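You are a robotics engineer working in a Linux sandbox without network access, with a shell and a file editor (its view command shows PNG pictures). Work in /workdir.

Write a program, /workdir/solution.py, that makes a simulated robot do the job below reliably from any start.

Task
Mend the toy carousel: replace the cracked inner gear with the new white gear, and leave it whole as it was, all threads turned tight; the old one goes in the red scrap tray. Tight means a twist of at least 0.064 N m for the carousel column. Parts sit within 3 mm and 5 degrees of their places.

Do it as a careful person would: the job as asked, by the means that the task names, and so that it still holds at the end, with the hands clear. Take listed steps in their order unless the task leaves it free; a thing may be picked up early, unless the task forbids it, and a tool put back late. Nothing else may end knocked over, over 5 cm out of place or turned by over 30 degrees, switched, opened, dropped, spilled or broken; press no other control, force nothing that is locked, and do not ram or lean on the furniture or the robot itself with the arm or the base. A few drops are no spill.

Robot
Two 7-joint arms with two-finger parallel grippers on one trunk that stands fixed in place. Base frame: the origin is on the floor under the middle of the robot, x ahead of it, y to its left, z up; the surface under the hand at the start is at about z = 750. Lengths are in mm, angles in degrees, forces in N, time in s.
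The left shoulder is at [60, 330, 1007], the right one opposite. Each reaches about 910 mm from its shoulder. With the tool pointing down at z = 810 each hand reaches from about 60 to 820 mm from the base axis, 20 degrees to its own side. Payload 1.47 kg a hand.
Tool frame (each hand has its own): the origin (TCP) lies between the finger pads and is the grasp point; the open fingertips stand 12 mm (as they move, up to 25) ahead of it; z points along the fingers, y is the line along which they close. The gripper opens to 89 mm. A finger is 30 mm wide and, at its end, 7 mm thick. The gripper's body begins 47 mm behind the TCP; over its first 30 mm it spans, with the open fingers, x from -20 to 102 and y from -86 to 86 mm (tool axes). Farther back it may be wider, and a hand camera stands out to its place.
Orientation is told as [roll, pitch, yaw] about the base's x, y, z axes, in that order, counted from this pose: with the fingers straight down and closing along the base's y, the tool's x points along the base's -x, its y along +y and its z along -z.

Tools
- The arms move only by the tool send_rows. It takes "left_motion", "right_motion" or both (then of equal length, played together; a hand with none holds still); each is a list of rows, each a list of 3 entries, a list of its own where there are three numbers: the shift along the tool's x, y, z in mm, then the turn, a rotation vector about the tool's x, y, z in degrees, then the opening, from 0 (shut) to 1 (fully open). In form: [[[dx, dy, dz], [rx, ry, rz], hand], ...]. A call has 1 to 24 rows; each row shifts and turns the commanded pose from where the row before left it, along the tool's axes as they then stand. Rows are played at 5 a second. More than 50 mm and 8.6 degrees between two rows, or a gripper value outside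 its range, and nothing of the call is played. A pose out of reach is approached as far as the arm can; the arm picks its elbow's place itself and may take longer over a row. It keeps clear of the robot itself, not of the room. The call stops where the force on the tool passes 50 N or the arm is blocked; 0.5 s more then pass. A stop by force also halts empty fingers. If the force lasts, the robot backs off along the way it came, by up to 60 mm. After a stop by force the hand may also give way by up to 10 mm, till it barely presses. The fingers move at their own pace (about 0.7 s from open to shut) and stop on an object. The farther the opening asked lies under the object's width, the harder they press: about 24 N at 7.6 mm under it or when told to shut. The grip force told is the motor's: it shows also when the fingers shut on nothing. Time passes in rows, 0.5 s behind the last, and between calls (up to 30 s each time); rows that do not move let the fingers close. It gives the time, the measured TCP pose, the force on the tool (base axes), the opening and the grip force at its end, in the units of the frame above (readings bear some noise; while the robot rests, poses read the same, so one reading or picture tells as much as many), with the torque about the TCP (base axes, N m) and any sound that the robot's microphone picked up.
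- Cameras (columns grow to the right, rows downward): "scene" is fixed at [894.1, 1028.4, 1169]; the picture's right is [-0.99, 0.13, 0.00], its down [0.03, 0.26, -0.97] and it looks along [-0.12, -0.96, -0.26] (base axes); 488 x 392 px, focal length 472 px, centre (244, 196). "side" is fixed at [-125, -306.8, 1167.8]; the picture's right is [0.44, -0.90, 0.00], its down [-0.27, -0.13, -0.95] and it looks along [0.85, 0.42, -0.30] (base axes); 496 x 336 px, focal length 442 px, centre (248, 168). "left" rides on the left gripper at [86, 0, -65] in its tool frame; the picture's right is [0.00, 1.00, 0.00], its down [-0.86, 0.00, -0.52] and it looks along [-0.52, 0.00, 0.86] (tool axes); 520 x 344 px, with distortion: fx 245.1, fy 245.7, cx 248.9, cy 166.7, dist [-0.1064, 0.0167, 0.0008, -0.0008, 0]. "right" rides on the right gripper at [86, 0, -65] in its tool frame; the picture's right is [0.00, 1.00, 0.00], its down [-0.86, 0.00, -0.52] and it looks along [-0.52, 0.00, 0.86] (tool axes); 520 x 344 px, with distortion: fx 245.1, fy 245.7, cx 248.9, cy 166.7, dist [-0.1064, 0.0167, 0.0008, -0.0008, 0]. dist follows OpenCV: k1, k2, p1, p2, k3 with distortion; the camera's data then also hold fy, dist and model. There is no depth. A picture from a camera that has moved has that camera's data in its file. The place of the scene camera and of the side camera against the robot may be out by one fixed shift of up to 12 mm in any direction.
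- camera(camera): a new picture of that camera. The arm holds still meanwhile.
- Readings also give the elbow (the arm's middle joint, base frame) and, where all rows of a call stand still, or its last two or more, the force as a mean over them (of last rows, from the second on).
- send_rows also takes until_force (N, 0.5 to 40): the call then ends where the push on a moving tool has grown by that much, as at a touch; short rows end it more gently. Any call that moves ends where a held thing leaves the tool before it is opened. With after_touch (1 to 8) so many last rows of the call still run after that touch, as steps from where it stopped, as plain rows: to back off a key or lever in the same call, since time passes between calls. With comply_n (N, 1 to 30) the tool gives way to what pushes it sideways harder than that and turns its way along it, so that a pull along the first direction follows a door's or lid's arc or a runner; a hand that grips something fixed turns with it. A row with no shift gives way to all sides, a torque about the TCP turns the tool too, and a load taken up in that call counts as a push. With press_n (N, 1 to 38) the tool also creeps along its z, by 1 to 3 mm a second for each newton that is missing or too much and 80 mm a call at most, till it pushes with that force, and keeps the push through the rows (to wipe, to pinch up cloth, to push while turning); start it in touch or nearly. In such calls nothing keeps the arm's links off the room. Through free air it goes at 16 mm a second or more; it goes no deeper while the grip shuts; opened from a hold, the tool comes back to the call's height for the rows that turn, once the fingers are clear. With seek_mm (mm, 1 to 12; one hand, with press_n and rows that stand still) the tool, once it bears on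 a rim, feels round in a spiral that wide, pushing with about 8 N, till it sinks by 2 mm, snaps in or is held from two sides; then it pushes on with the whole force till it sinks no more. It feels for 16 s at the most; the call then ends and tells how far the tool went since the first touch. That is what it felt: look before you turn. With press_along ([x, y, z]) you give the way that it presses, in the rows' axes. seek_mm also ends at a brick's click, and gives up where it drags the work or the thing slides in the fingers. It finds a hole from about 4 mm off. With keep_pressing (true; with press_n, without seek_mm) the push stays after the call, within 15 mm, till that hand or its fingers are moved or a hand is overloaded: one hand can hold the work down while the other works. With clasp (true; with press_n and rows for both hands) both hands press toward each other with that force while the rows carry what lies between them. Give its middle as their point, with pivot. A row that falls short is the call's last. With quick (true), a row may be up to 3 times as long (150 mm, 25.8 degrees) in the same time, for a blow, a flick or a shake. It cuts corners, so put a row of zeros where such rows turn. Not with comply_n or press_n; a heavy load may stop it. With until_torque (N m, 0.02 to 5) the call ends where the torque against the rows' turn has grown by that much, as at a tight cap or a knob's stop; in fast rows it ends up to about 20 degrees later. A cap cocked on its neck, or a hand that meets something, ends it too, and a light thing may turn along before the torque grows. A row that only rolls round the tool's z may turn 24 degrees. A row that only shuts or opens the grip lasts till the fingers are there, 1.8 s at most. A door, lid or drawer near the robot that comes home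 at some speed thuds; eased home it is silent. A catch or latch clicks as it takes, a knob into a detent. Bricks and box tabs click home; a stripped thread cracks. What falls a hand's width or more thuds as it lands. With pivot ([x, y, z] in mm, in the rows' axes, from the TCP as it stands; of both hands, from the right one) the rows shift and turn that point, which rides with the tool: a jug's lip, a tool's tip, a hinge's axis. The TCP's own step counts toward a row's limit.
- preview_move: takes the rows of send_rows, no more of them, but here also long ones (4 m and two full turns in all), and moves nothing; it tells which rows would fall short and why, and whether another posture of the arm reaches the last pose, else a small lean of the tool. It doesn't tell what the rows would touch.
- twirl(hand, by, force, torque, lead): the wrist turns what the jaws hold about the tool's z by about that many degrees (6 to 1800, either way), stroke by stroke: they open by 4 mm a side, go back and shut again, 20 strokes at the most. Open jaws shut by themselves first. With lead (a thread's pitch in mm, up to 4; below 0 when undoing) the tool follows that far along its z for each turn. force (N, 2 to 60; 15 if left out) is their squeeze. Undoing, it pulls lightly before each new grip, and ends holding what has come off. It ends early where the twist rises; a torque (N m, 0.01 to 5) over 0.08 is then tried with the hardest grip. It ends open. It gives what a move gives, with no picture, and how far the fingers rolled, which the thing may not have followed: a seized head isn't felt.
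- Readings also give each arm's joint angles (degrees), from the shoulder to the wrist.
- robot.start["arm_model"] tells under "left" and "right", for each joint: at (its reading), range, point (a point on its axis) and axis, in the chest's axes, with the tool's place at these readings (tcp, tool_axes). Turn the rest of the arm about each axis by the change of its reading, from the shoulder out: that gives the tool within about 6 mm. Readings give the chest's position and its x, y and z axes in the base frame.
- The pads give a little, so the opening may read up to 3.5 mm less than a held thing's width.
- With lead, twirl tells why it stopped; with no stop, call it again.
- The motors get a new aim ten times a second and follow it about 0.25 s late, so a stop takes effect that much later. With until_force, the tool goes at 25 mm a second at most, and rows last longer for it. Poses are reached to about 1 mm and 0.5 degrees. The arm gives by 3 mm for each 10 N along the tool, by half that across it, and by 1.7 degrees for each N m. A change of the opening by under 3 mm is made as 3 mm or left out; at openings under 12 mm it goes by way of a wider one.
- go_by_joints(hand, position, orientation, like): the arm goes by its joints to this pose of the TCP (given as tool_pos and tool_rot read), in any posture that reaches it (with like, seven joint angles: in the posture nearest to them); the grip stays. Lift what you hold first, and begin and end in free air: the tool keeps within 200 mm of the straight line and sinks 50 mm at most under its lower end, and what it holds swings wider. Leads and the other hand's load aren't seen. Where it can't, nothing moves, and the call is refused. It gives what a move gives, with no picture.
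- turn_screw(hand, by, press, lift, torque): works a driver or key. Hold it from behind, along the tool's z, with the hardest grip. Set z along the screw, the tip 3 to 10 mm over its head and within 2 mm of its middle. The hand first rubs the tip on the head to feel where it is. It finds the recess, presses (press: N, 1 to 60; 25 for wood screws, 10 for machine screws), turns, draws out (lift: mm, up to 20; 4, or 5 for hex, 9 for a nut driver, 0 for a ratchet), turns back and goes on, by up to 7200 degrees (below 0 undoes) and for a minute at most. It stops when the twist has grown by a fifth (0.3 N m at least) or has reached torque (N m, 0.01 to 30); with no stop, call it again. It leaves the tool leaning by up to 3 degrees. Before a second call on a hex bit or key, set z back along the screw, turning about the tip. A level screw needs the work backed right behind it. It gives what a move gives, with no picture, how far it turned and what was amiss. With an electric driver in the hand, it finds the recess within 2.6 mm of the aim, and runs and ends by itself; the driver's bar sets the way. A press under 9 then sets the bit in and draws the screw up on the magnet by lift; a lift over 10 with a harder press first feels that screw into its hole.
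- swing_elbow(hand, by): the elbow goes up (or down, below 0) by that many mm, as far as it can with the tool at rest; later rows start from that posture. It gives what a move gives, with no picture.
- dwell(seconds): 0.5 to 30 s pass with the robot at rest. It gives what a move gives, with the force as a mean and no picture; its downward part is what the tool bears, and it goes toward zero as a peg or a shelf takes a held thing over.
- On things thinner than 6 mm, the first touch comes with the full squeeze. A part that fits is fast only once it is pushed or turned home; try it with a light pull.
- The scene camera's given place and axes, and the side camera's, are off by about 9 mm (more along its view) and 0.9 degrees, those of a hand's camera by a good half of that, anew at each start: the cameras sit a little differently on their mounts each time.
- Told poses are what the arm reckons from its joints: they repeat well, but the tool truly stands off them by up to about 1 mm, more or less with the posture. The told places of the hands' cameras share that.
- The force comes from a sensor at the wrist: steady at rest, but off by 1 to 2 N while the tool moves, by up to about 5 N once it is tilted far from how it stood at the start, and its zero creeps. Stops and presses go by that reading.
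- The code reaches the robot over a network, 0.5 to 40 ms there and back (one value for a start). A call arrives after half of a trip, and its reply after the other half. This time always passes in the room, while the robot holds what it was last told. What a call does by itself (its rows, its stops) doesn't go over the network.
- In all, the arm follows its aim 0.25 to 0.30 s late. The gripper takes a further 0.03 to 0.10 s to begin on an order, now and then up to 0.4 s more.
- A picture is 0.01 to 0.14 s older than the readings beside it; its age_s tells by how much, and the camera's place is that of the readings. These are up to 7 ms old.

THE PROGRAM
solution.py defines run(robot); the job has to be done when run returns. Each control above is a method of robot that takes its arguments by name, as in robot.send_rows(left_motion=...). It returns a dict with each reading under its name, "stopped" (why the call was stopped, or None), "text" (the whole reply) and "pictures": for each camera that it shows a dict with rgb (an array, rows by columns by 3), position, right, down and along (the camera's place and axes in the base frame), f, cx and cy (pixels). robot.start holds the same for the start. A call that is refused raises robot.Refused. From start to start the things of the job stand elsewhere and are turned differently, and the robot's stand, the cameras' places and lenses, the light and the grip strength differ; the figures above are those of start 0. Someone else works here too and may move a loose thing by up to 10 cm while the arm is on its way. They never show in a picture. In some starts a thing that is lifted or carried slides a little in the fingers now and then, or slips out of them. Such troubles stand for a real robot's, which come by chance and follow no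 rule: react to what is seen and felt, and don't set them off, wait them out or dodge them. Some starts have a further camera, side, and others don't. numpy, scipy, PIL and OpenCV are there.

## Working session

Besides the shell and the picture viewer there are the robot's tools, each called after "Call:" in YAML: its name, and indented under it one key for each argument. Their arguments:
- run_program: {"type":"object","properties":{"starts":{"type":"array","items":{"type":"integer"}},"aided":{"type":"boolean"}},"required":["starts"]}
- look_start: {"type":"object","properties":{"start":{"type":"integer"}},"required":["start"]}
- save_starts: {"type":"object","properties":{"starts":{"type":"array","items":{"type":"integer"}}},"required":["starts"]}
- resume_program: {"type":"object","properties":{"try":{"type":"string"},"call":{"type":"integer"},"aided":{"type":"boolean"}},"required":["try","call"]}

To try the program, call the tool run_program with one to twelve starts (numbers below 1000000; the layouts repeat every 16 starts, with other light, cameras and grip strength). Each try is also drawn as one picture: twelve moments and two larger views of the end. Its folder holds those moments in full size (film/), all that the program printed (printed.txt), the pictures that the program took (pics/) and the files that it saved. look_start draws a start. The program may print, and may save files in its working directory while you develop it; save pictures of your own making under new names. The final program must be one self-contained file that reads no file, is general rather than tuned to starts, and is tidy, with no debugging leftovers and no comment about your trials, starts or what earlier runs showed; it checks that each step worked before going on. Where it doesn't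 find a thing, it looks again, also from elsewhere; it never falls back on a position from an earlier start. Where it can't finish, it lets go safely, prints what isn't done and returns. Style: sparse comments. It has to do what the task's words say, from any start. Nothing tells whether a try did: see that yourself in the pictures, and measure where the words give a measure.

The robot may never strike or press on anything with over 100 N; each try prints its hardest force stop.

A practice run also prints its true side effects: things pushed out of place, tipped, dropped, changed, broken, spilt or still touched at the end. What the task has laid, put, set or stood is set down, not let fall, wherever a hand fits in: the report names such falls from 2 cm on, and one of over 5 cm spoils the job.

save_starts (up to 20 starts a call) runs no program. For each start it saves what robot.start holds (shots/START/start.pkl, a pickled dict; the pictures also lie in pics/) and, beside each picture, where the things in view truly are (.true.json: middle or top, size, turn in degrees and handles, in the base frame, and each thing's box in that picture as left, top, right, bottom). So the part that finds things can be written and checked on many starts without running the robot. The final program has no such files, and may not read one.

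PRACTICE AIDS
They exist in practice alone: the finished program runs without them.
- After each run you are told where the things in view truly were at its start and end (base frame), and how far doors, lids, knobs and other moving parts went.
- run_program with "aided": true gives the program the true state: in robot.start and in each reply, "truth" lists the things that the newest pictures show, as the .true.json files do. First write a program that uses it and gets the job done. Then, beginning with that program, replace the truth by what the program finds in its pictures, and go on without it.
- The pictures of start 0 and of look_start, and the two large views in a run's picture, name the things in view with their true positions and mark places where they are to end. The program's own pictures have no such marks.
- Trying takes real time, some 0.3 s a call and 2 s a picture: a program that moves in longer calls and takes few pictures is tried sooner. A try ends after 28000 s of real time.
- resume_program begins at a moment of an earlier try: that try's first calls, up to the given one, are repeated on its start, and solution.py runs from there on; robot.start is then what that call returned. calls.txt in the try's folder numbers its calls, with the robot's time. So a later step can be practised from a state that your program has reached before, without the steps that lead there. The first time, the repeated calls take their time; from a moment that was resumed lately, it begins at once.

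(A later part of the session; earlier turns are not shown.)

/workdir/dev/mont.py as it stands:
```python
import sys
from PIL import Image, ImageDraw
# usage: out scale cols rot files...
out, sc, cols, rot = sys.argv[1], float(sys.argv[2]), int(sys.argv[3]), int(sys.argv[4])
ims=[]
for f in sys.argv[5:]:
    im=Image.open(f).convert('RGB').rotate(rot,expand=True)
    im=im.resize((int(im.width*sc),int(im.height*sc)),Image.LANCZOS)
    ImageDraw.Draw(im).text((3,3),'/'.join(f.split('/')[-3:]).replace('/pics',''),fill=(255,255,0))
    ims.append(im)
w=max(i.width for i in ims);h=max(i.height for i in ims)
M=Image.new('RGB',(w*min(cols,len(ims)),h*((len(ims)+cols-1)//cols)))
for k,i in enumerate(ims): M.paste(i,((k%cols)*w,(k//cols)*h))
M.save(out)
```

View /workdir/dev/v.png

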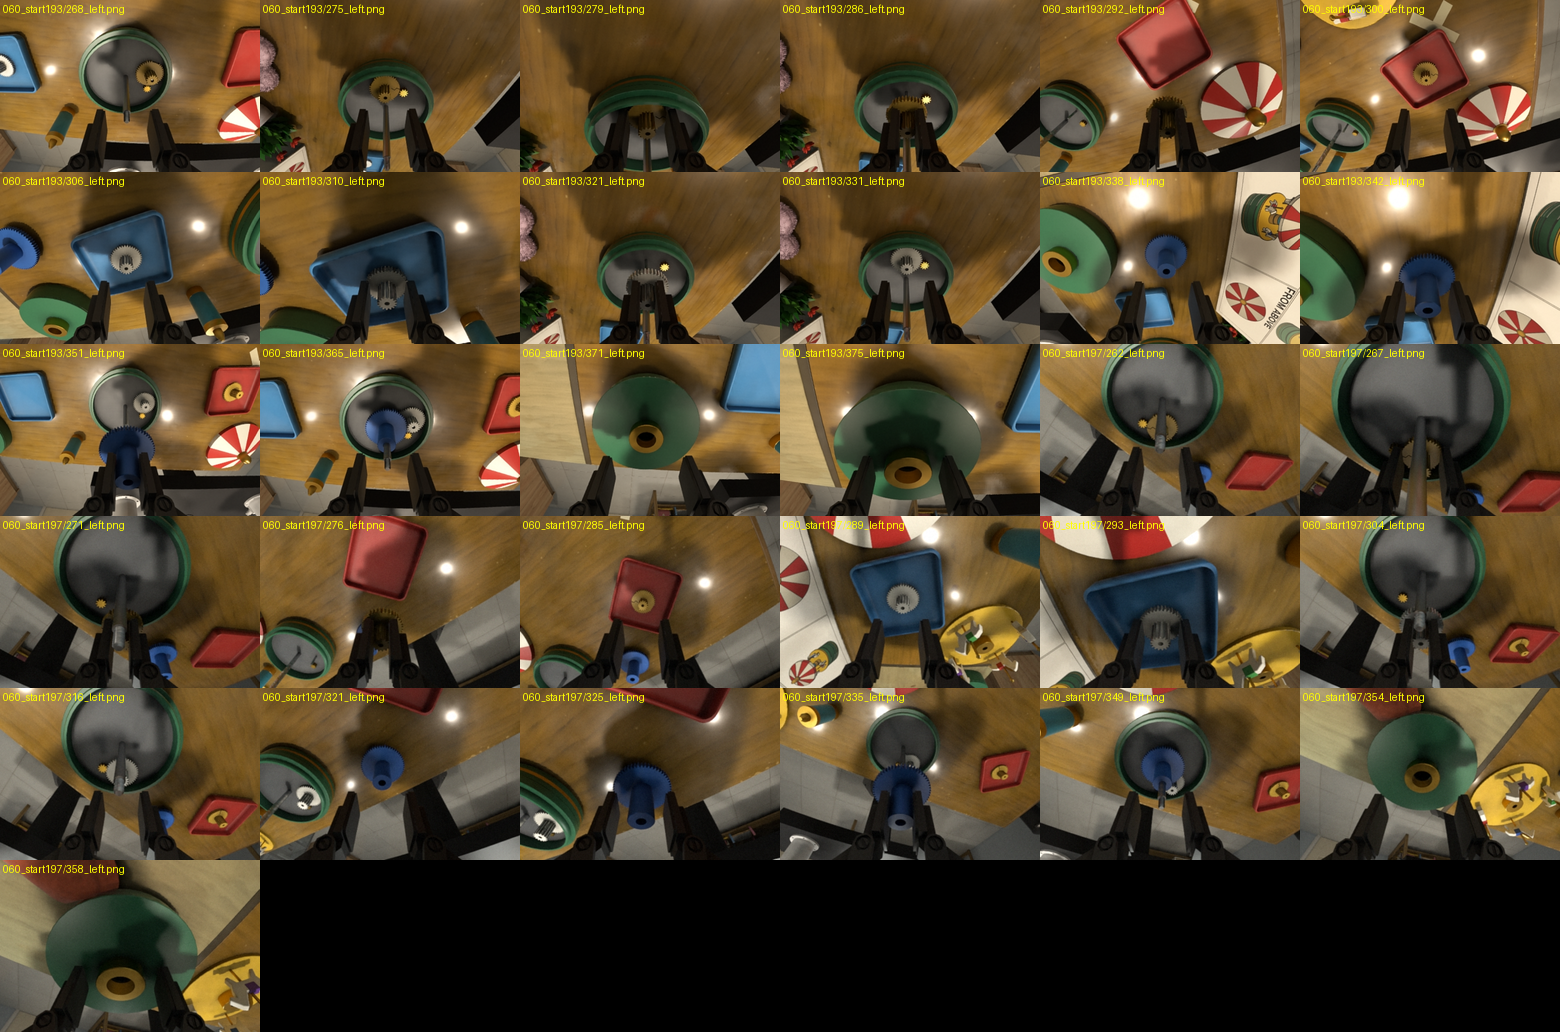

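Call:
run_program:
  starts: [199,200,201,202,203,204,205,206,207,208,209,210]
  aided: false

```text
start 199: the program ran to its end; ended at 594 s after 490 calls; force stops 0; side effects: none; picture: runs/063_start199/film.png
truly, at the start (base frame, mm): carousel base middle [676.0, 140.0, 804.0], turned -107.0 degrees; white gear middle [773.0, 335.0, 766.0], turned -83.0 degrees; carousel cover middle [676.0, 140.0, 799.0], turned -107.0 degrees; horse platform middle [676.0, 140.0, 855.0], turned -107.0 degrees; striped canopy middle [676.0, 140.0, 941.0], turned -107.0 degrees; carousel column middle [676.0, 140.0, 888.0], turned -107.0 degrees; scrap tray top [683.0, -107.0, 754.0], turned -93.0 degrees; red scrap tray middle [683.0, -107.0, 759.0], turned -93.0 degrees
truly, at the end (base frame, mm): carousel base middle [677.0, 139.0, 804.0], turned -108.0 degrees; white gear middle [666.0, 104.0, 782.0], turned -91.0 degrees; carousel cover middle [676.0, 139.0, 799.0], turned -108.0 degrees; horse platform middle [677.0, 138.0, 855.0], turned -107.0 degrees; striped canopy middle [677.0, 139.0, 941.0], turned -101.0 degrees; carousel column middle [677.0, 139.0, 889.0], turned 78.0 degrees; cracked inner gear middle [680.0, -103.0, 766.0], turned -45.0 degrees; scrap tray top [683.0, -107.0, 754.0], turned -93.0 degrees
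truly, parts that move: drive stick turns from 0 (shut) to 25 (open) degrees: -0 at the start, -0 to -0 on the way, -0 at the end; rear wheels turns from 0 (shut) to 360 (open) degrees: 0 at the start, 0 to 0 on the way, 0 at the end; front wheels turns from 0 (shut) to 360 (open) degrees: 0 at the start, 0 to 0 on the way, 0 at the end
the column is tight at 0.11 N m

start 200: the program ran to its end; ended at 662 s after 534 calls; force stops 0; side effects: none; picture: runs/063_start200/film.png
truly, at the start (base frame, mm): carousel base middle [679.0, 58.0, 804.0], turned 164.0 degrees; white gear middle [921.0, 201.0, 766.0], turned -135.0 degrees; carousel cover middle [679.0, 58.0, 799.0], turned 164.0 degrees; horse platform middle [679.0, 58.0, 855.0], turned 164.0 degrees; striped canopy middle [679.0, 58.0, 941.0], turned 164.0 degrees; carousel column middle [679.0, 58.0, 888.0], turned 164.0 degrees; scrap tray top [541.0, -152.0, 754.0], turned -108.0 degrees; red scrap tray middle [541.0, -152.0, 759.0], turned -108.0 degrees
truly, at the end (base frame, mm): carousel base middle [679.0, 57.0, 804.0], turned 161.0 degrees; white gear middle [644.0, 69.0, 782.0], turned 127.0 degrees; carousel cover middle [680.0, 57.0, 799.0], turned 162.0 degrees; horse platform middle [679.0, 57.0, 855.0], turned 161.0 degrees; striped canopy middle [679.0, 57.0, 941.0], turned 164.0 degrees; carousel column middle [679.0, 57.0, 889.0], turned -13.0 degrees; cracked inner gear middle [540.0, -151.0, 766.0], turned 134.0 degrees; scrap tray top [541.0, -152.0, 754.0], turned -108.0 degrees
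truly, parts that move: drive stick turns from 0 (shut) to 25 (open) degrees: -0 at the start, -0 to -0 on the way, -0 at the end; front wheels turns from 0 (shut) to 360 (open) degrees: 0 at the start, 0 to 0 on the way, 0 at the end
the column is tight at 0.11 N m

start 201: the program ran to its end; ended at 710 s after 533 calls; force stops 0; side effects: none; picture: runs/063_start201/film.png
truly, at the start (base frame, mm): carousel base middle [649.0, 51.0, 804.0], turned -128.0 degrees; white gear middle [797.0, 170.0, 766.0], turned -107.0 degrees; carousel cover middle [649.0, 51.0, 799.0], turned -128.0 degrees; horse platform middle [649.0, 51.0, 855.0], turned -128.0 degrees; striped canopy middle [649.0, 51.0, 941.0], turned -128.0 degrees; carousel column middle [649.0, 51.0, 888.0], turned -128.0 degrees; scrap tray top [426.0, -102.0, 754.0], turned -166.0 degrees; red scrap tray middle [426.0, -102.0, 759.0], turned -166.0 degrees
truly, at the end (base frame, mm): carousel base middle [649.0, 51.0, 804.0], turned -127.0 degrees; white gear middle [627.0, 22.0, 782.0], turned -60.0 degrees; carousel cover middle [650.0, 51.0, 799.0], turned -126.0 degrees; horse platform middle [650.0, 52.0, 855.0], turned -127.0 degrees; striped canopy middle [649.0, 52.0, 941.0], turned -128.0 degrees; carousel column middle [649.0, 51.0, 889.0], turned 12.0 degrees; cracked inner gear middle [425.0, -101.0, 766.0], turned 130.0 degrees; scrap tray top [426.0, -102.0, 754.0], turned -166.0 degrees
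truly, parts that move: drive stick turns from 0 (shut) to 25 (open) degrees: -0 at the start, -0 to -0 on the way, -0 at the end; rear wheels turns from 0 (shut) to 360 (open) degrees: 0 at the start, 0 to 0 on the way, 0 at the end; front wheels turns from 0 (shut) to 360 (open) degrees: 0 at the start, 0 to 0 on the way, 0 at the end
the column is tight at 0.11 N m

start 202: the program ran to its end; ended at 731 s after 536 calls; force stops 0; side effects: none; picture: runs/063_start202/film.png
truly, at the start (base frame, mm): carousel base middle [674.0, -14.0, 804.0], turned -121.0 degrees; white gear middle [862.0, 73.0, 766.0], turned -125.0 degrees; carousel cover middle [674.0, -14.0, 799.0], turned -121.0 degrees; horse platform middle [674.0, -14.0, 855.0], turned -121.0 degrees; striped canopy middle [674.0, -14.0, 941.0], turned -121.0 degrees; carousel column middle [674.0, -14.0, 888.0], turned -121.0 degrees; scrap tray top [595.0, -237.0, 754.0], turned -145.0 degrees; red scrap tray middle [595.0, -237.0, 759.0], turned -145.0 degrees
truly, at the end (base frame, mm): carousel base middle [674.0, -12.0, 804.0], turned -123.0 degrees; white gear middle [654.0, -42.0, 782.0], turned -75.0 degrees; carousel cover middle [674.0, -12.0, 799.0], turned -123.0 degrees; horse platform middle [674.0, -12.0, 855.0], turned -123.0 degrees; striped canopy middle [674.0, -12.0, 941.0], turned -121.0 degrees; cracked inner gear middle [594.0, -237.0, 766.0], turned -169.0 degrees; scrap tray top [595.0, -237.0, 754.0], turned -145.0 degrees
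truly, parts that move: drive stick turns from 0 (shut) to 25 (open) degrees: -0 at the start, -0 to -0 on the way, -0 at the end; rear wheels turns from 0 (shut) to 360 (open) degrees: 0 at the start, 0 to 0 on the way, 0 at the end; front wheels turns from 0 (shut) to 360 (open) degrees: 0 at the start, 0 to 0 on the way, 0 at the end; blue pencil case lid turns from 0 (shut) to 115 (open) degrees: -0 at the start, -0 to -0 on the way, -0 at the end; pink box lid turns from 0 (shut) to 115 (open) degrees: -0 at the start, -0 to -0 on the way, -0 at the end
the column is tight at 0.11 N m

start 203: the program ran to its end; ended at 647 s after 513 calls; force stops 0; side effects: none; picture: runs/063_start203/film.png
truly, at the start (base frame, mm): carousel base middle [574.0, 15.0, 804.0], turned 179.0 degrees; white gear middle [833.0, 119.0, 766.0], turned -132.0 degrees; carousel cover middle [574.0, 15.0, 799.0], turned 179.0 degrees; horse platform middle [574.0, 15.0, 855.0], turned 179.0 degrees; striped canopy middle [574.0, 15.0, 941.0], turned 179.0 degrees; carousel column middle [574.0, 15.0, 888.0], turned 179.0 degrees; scrap tray top [473.0, -240.0, 754.0], turned -131.0 degrees; red scrap tray middle [473.0, -240.0, 759.0], turned -131.0 degrees
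truly, at the end (base frame, mm): carousel base middle [574.0, 14.0, 804.0], turned 180.0 degrees; white gear middle [538.0, 13.0, 782.0], turned -115.0 degrees; carousel cover middle [574.0, 14.0, 799.0], turned -180.0 degrees; horse platform middle [574.0, 13.0, 855.0], turned 180.0 degrees; striped canopy middle [574.0, 14.0, 941.0], turned -180.0 degrees; carousel column middle [574.0, 14.0, 889.0], turned 4.0 degrees; cracked inner gear middle [472.0, -239.0, 766.0], turned 125.0 degrees; scrap tray top [473.0, -240.0, 754.0], turned -131.0 degrees
truly, parts that move: drive stick turns from 0 (shut) to 25 (open) degrees: -0 at the start, -0 to -0 on the way, -0 at the end; front wheels turns from 0 (shut) to 360 (open) degrees: 0 at the start, 0 to 0 on the way, 0 at the end; rear wheels turns from 0 (shut) to 360 (open) degrees: 0 at the start, 0 to 0 on the way, 0 at the end
the column is tight at 0.11 N m

start 204: the program ran to its end; ended at 591 s after 499 calls; force stops 0; side effects: none; picture: runs/063_start204/film.png
truly, at the start (base frame, mm): carousel base middle [302.0, 600.0, 804.0], turned -87.0 degrees; white gear middle [380.0, 822.0, 766.0], turned -70.0 degrees; carousel cover middle [302.0, 600.0, 799.0], turned -87.0 degrees; horse platform middle [302.0, 600.0, 855.0], turned -87.0 degrees; striped canopy middle [302.0, 600.0, 941.0], turned -87.0 degrees; carousel column middle [302.0, 600.0, 888.0], turned -87.0 degrees; scrap tray top [420.0, 342.0, 754.0], turned -110.0 degrees; red scrap tray middle [420.0, 342.0, 759.0], turned -110.0 degrees; plush flower middle [592.0, 551.0, 768.0]
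truly, at the end (base frame, mm): carousel base middle [302.0, 600.0, 804.0], turned -87.0 degrees; white gear middle [304.0, 563.0, 782.0], turned 12.0 degrees; carousel cover middle [302.0, 599.0, 799.0], turned -87.0 degrees; horse platform middle [302.0, 600.0, 855.0], turned -90.0 degrees; striped canopy middle [302.0, 600.0, 941.0], turned -87.0 degrees; carousel column middle [302.0, 600.0, 889.0], turned 97.0 degrees; cracked inner gear middle [420.0, 342.0, 766.0], turned -178.0 degrees; scrap tray top [420.0, 342.0, 754.0], turned -110.0 degrees; red scrap tray middle [420.0, 342.0, 759.0], turned -110.0 degrees
truly, parts that move: drive stick turns from 0 (shut) to 25 (open) degrees: -0 at the start, -0 to -0 on the way, -0 at the end; rear wheels turns from 0 (shut) to 360 (open) degrees: 0 at the start, 0 to 0 on the way, 0 at the end; front wheels turns from 0 (shut) to 360 (open) degrees: 0 at the start, 0 to 0 on the way, 0 at the end
the column is tight at 0.11 N m

start 205: the program ran to its end; ended at 606 s after 509 calls; force stops 0; side effects: none; picture: runs/063_start205/film.png
truly, at the start (base frame, mm): carousel base middle [417.0, 387.0, 804.0], turned -143.0 degrees; white gear middle [477.0, 621.0, 766.0], turned -115.0 degrees; carousel cover middle [417.0, 387.0, 799.0], turned -143.0 degrees; horse platform middle [417.0, 387.0, 855.0], turned -143.0 degrees; striped canopy middle [417.0, 387.0, 941.0], turned -143.0 degrees; carousel column middle [417.0, 387.0, 888.0], turned -143.0 degrees; scrap tray top [534.0, 119.0, 754.0], turned -92.0 degrees; blue spares dish middle [477.0, 621.0, 759.0], turned -115.0 degrees; red scrap tray middle [534.0, 119.0, 759.0], turned -92.0 degrees
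truly, at the end (base frame, mm): carousel base middle [419.0, 389.0, 804.0], turned -133.0 degrees; white gear middle [395.0, 362.0, 782.0], turned -61.0 degrees; carousel cover middle [419.0, 389.0, 799.0], turned -133.0 degrees; horse platform middle [420.0, 388.0, 855.0], turned -133.0 degrees; striped canopy middle [419.0, 389.0, 941.0], turned -143.0 degrees; carousel column middle [419.0, 389.0, 889.0], turned 51.0 degrees; cracked inner gear middle [533.0, 119.0, 766.0], turned 156.0 degrees; scrap tray top [534.0, 119.0, 754.0], turned -92.0 degrees; blue spares dish middle [477.0, 621.0, 759.0], turned -115.0 degrees
truly, parts that move: drive stick turns from 0 (shut) to 25 (open) degrees: -0 at the start, -0 to -0 on the way, -0 at the end; rear wheels turns from 0 (shut) to 360 (open) degrees: 0 at the start, 0 to 0 on the way, 0 at the end; front wheels turns from 0 (shut) to 360 (open) degrees: 0 at the start, 0 to 0 on the way, 0 at the end
the column is tight at 0.11 N m

start 206: the program ran to its end; ended at 662 s after 526 calls; force stops 0; side effects: none; picture: runs/063_start206/film.png
truly, at the start (base frame, mm): carousel base middle [628.0, 159.0, 804.0], turned -170.0 degrees; white gear middle [863.0, 265.0, 766.0], turned -157.0 degrees; carousel cover middle [628.0, 159.0, 799.0], turned -170.0 degrees; horse platform middle [628.0, 159.0, 855.0], turned -170.0 degrees; striped canopy middle [628.0, 159.0, 941.0], turned -170.0 degrees; scrap tray top [559.0, -46.0, 754.0], turned -107.0 degrees; red scrap tray middle [559.0, -46.0, 759.0], turned -107.0 degrees
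truly, at the end (base frame, mm): carousel base middle [628.0, 161.0, 804.0], turned -170.0 degrees; white gear middle [592.0, 154.0, 782.0], turned -122.0 degrees; carousel cover middle [628.0, 161.0, 799.0], turned -169.0 degrees; horse platform middle [628.0, 161.0, 855.0], turned -164.0 degrees; striped canopy middle [628.0, 161.0, 941.0], turned -170.0 degrees; cracked inner gear middle [557.0, -46.0, 766.0], turned 143.0 degrees; scrap tray top [559.0, -46.0, 754.0], turned -107.0 degrees
truly, parts that move: drive stick turns from 0 (shut) to 25 (open) degrees: -0 at the start, -0 to -0 on the way, -0 at the end; rear wheels turns from 0 (shut) to 360 (open) degrees: 0 at the start, 0 to 0 on the way, 0 at the end; front wheels turns from 0 (shut) to 360 (open) degrees: 0 at the start, 0 to 0 on the way, 0 at the end
the column is tight at 0.11 N m

start 207: the program ran to its end; ended at 642 s after 508 calls; force stops 0; side effects: none; picture: runs/063_start207/film.png
truly, at the start (base frame, mm): carousel base middle [468.0, 378.0, 804.0], turned -113.0 degrees; white gear middle [463.0, 651.0, 766.0], turned -92.0 degrees; carousel cover middle [468.0, 378.0, 799.0], turned -113.0 degrees; horse platform middle [468.0, 378.0, 855.0], turned -113.0 degrees; striped canopy middle [468.0, 378.0, 941.0], turned -113.0 degrees; carousel column middle [468.0, 378.0, 888.0], turned -113.0 degrees; scrap tray top [478.0, 125.0, 754.0], turned -87.0 degrees; red scrap tray middle [478.0, 125.0, 759.0], turned -87.0 degrees
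truly, at the end (base frame, mm): carousel base middle [469.0, 378.0, 804.0], turned -136.0 degrees; white gear middle [443.0, 353.0, 782.0], turned -87.0 degrees; carousel cover middle [470.0, 379.0, 799.0], turned -137.0 degrees; horse platform middle [469.0, 379.0, 855.0], turned -137.0 degrees; striped canopy middle [469.0, 378.0, 941.0], turned -113.0 degrees; carousel column middle [469.0, 378.0, 889.0], turned 51.0 degrees; cracked inner gear middle [477.0, 123.0, 766.0], turned 154.0 degrees; scrap tray top [478.0, 125.0, 754.0], turned -87.0 degrees; blue spares dish middle [463.0, 651.0, 759.0], turned -92.0 degrees
truly, parts that move: drive stick turns from 0 (shut) to 25 (open) degrees: -0 at the start, -0 to -0 on the way, -0 at the end; front wheels turns from 0 (shut) to 360 (open) degrees: 0 at the start, 0 to 0 on the way, 0 at the end; rear wheels turns from 0 (shut) to 360 (open) degrees: 0 at the start, 0 to 0 on the way, 0 at the end; pink box lid turns from 0 (shut) to 115 (open) degrees: -0 at the start, -0 to -0 on the way, -0 at the end; light button slides from 0 (shut) to 3 (open) mm: -0 at the start, -0 to -0 on the way, -0 at the end
the column is tight at 0.11 N m

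start 208: the program ran to its end; ended at 643 s after 508 calls; force stops 0; side effects: none; picture: runs/063_start208/film.png
truly, at the start (base frame, mm): carousel base middle [592.0, 6.0, 804.0], turned -122.0 degrees; white gear middle [806.0, 197.0, 766.0], turned -134.0 degrees; carousel cover middle [592.0, 6.0, 799.0], turned -122.0 degrees; horse platform middle [592.0, 6.0, 855.0], turned -122.0 degrees; striped canopy middle [592.0, 6.0, 941.0], turned -122.0 degrees; carousel column middle [592.0, 6.0, 888.0], turned -122.0 degrees; scrap tray top [498.0, -185.0, 754.0], turned -160.0 degrees; red scrap tray middle [498.0, -185.0, 759.0], turned -160.0 degrees; plush flower middle [773.0, -135.0, 768.0]; rear wheels middle [691.0, -402.0, 765.0], turned to 0.0 degrees (shut 0.0, open 360.0)
truly, at the end (base frame, mm): carousel base middle [594.0, 6.0, 804.0], turned -123.0 degrees; white gear middle [574.0, -25.0, 782.0], turned -60.0 degrees; carousel cover middle [593.0, 5.0, 799.0], turned -118.0 degrees; horse platform middle [594.0, 6.0, 855.0], turned -122.0 degrees; striped canopy middle [593.0, 6.0, 941.0], turned -60.0 degrees; carousel column middle [594.0, 6.0, 889.0], turned 44.0 degrees; cracked inner gear middle [497.0, -186.0, 766.0], turned -50.0 degrees; scrap tray top [498.0, -185.0, 754.0], turned -160.0 degrees
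truly, parts that move: rear wheels turns from 0 (shut) to 360 (open) degrees: 0 at the start, 0 to 0 on the way, 0 at the end; drive stick turns from 0 (shut) to 25 (open) degrees: -0 at the start, -0 to -0 on the way, -0 at the end; front wheels turns from 0 (shut) to 360 (open) degrees: 0 at the start, 0 to 0 on the way, 0 at the end
the column is tight at 0.11 N m

start 209: the program ran to its end; ended at 631 s after 497 calls; force stops 0; side effects: none; picture: runs/063_start209/film.png
truly, at the start (base frame, mm): carousel base middle [479.0, 370.0, 804.0], turned -72.0 degrees; white gear middle [476.0, 582.0, 766.0], turned -85.0 degrees; carousel cover middle [479.0, 370.0, 799.0], turned -72.0 degrees; horse platform middle [479.0, 370.0, 855.0], turned -72.0 degrees; striped canopy middle [479.0, 370.0, 941.0], turned -72.0 degrees; carousel column middle [479.0, 370.0, 888.0], turned -72.0 degrees; scrap tray top [532.0, 147.0, 754.0], turned -79.0 degrees; blue spares dish middle [476.0, 582.0, 759.0], turned -85.0 degrees; red scrap tray middle [532.0, 147.0, 759.0], turned -79.0 degrees; artificial plant middle [683.0, 484.0, 781.0], turned -129.0 degrees
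truly, at the end (base frame, mm): carousel base middle [479.0, 370.0, 804.0], turned -72.0 degrees; white gear middle [491.0, 336.0, 782.0], turned 175.0 degrees; carousel cover middle [479.0, 370.0, 799.0], turned -73.0 degrees; horse platform middle [479.0, 370.0, 855.0], turned -72.0 degrees; striped canopy middle [479.0, 371.0, 941.0], turned -73.0 degrees; carousel column middle [479.0, 370.0, 889.0], turned 113.0 degrees; cracked inner gear middle [533.0, 146.0, 766.0], turned -21.0 degrees; scrap tray top [532.0, 147.0, 754.0], turned -79.0 degrees; blue spares dish middle [476.0, 582.0, 759.0], turned -85.0 degrees
truly, parts that move: drive stick turns from 0 (shut) to 25 (open) degrees: -0 at the start, -0 to -0 on the way, -0 at the end; light button slides from 0 (shut) to 3 (open) mm: -0 at the start, -0 to -0 on the way, -0 at the end; rear wheels turns from 0 (shut) to 360 (open) degrees: 0 at the start, 0 to 0 on the way, 0 at the end; front wheels turns from 0 (shut) to 360 (open) degrees: 0 at the start, 0 to 0 on the way, 0 at the end
the white gear slipped out of the fingers; trying again
the column is tight at 0.11 N m

start 210: the program ran to its end; ended at 638 s after 528 calls; force stops 0; side effects: none; picture: runs/063_start210/film.png
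truly, at the start (base frame, mm): carousel base middle [656.0, 107.0, 804.0], turned -131.0 degrees; white gear middle [874.0, 251.0, 766.0], turned -107.0 degrees; carousel cover middle [656.0, 107.0, 799.0], turned -131.0 degrees; horse platform middle [656.0, 107.0, 855.0], turned -131.0 degrees; striped canopy middle [656.0, 107.0, 941.0], turned -131.0 degrees; carousel column middle [656.0, 107.0, 888.0], turned -131.0 degrees; scrap tray top [608.0, -82.0, 754.0], turned -143.0 degrees; red scrap tray middle [608.0, -82.0, 759.0], turned -143.0 degrees
truly, at the end (base frame, mm): carousel base middle [655.0, 104.0, 804.0], turned -126.0 degrees; carousel cover middle [654.0, 104.0, 799.0], turned -126.0 degrees; horse platform middle [654.0, 104.0, 855.0], turned -126.0 degrees; striped canopy middle [654.0, 105.0, 941.0], turned -132.0 degrees; carousel column middle [655.0, 104.0, 889.0], turned 15.0 degrees; cracked inner gear middle [607.0, -81.0, 766.0], turned 143.0 degrees; scrap tray top [608.0, -82.0, 754.0], turned -143.0 degrees
truly, parts that move: drive stick turns from 0 (shut) to 25 (open) degrees: -0 at the start, -0 to -0 on the way, -0 at the end; front wheels turns from 0 (shut) to 360 (open) degrees: 0 at the start, 0 to 0 on the way, 0 at the end; rear wheels turns from 0 (shut) to 360 (open) degrees: 0 at the start, 0 to 0 on the way, 0 at the end
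the column is tight at 0.11 N m
```

```bash
cd /workdir && python dev/mont.py dev/v.png 0.5 6 0 $(ls runs/063_start210/pics/*.png | awk -F'[/_]' '$(NF-1)>=340 && $(NF-1)<=410') $(ls runs/063_start209/pics/*.png | awk -F'[/_]' '$(NF-1)>=305 && $(NF-1)<=372') $(ls runs/063_start202/pics/*.png | tail -6 | sed -n '1,2p;6p') $(ls runs/063_start206/pics/*.png | tail -6 | sed -n '1,2p;6p'); cmp solution.py runs/063_start210/solution.py && echo same
```

```text
same
```

View /workdir/dev/v.png

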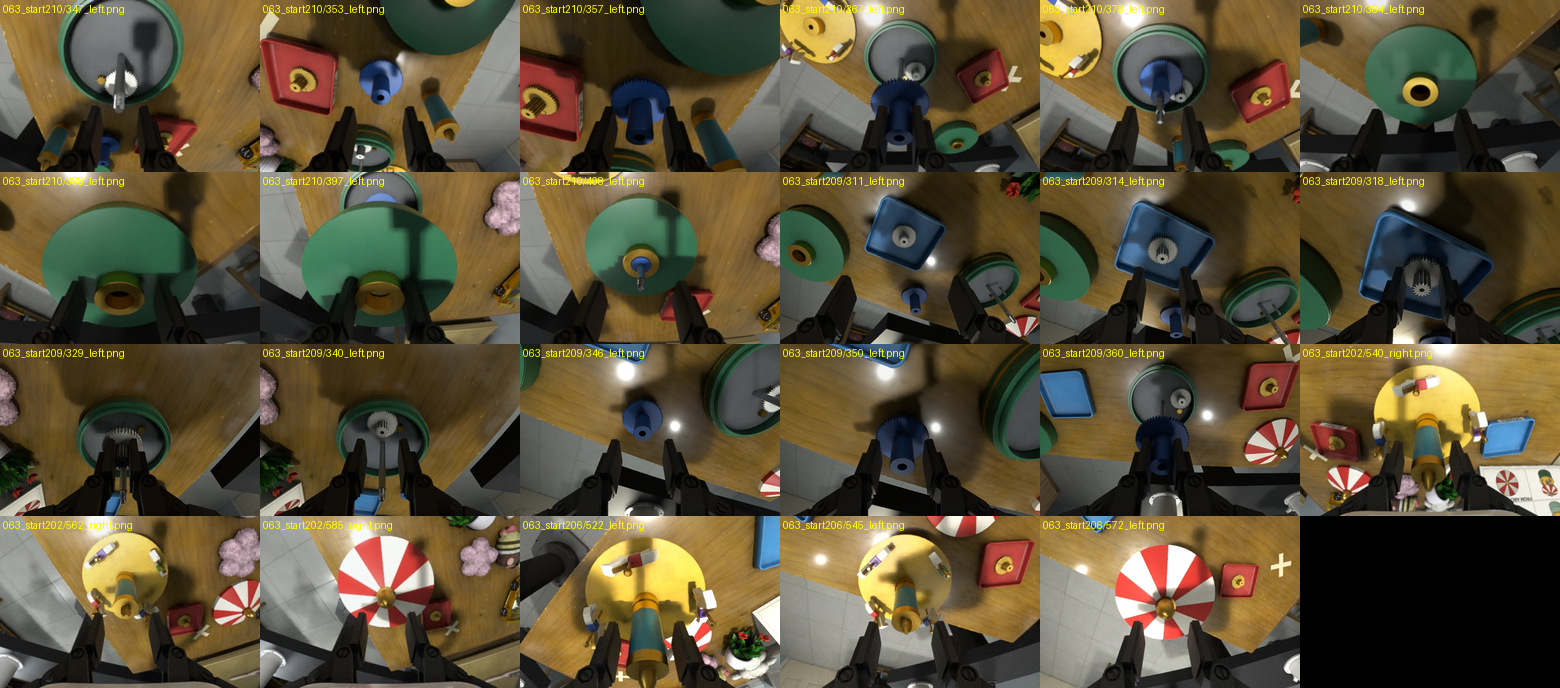

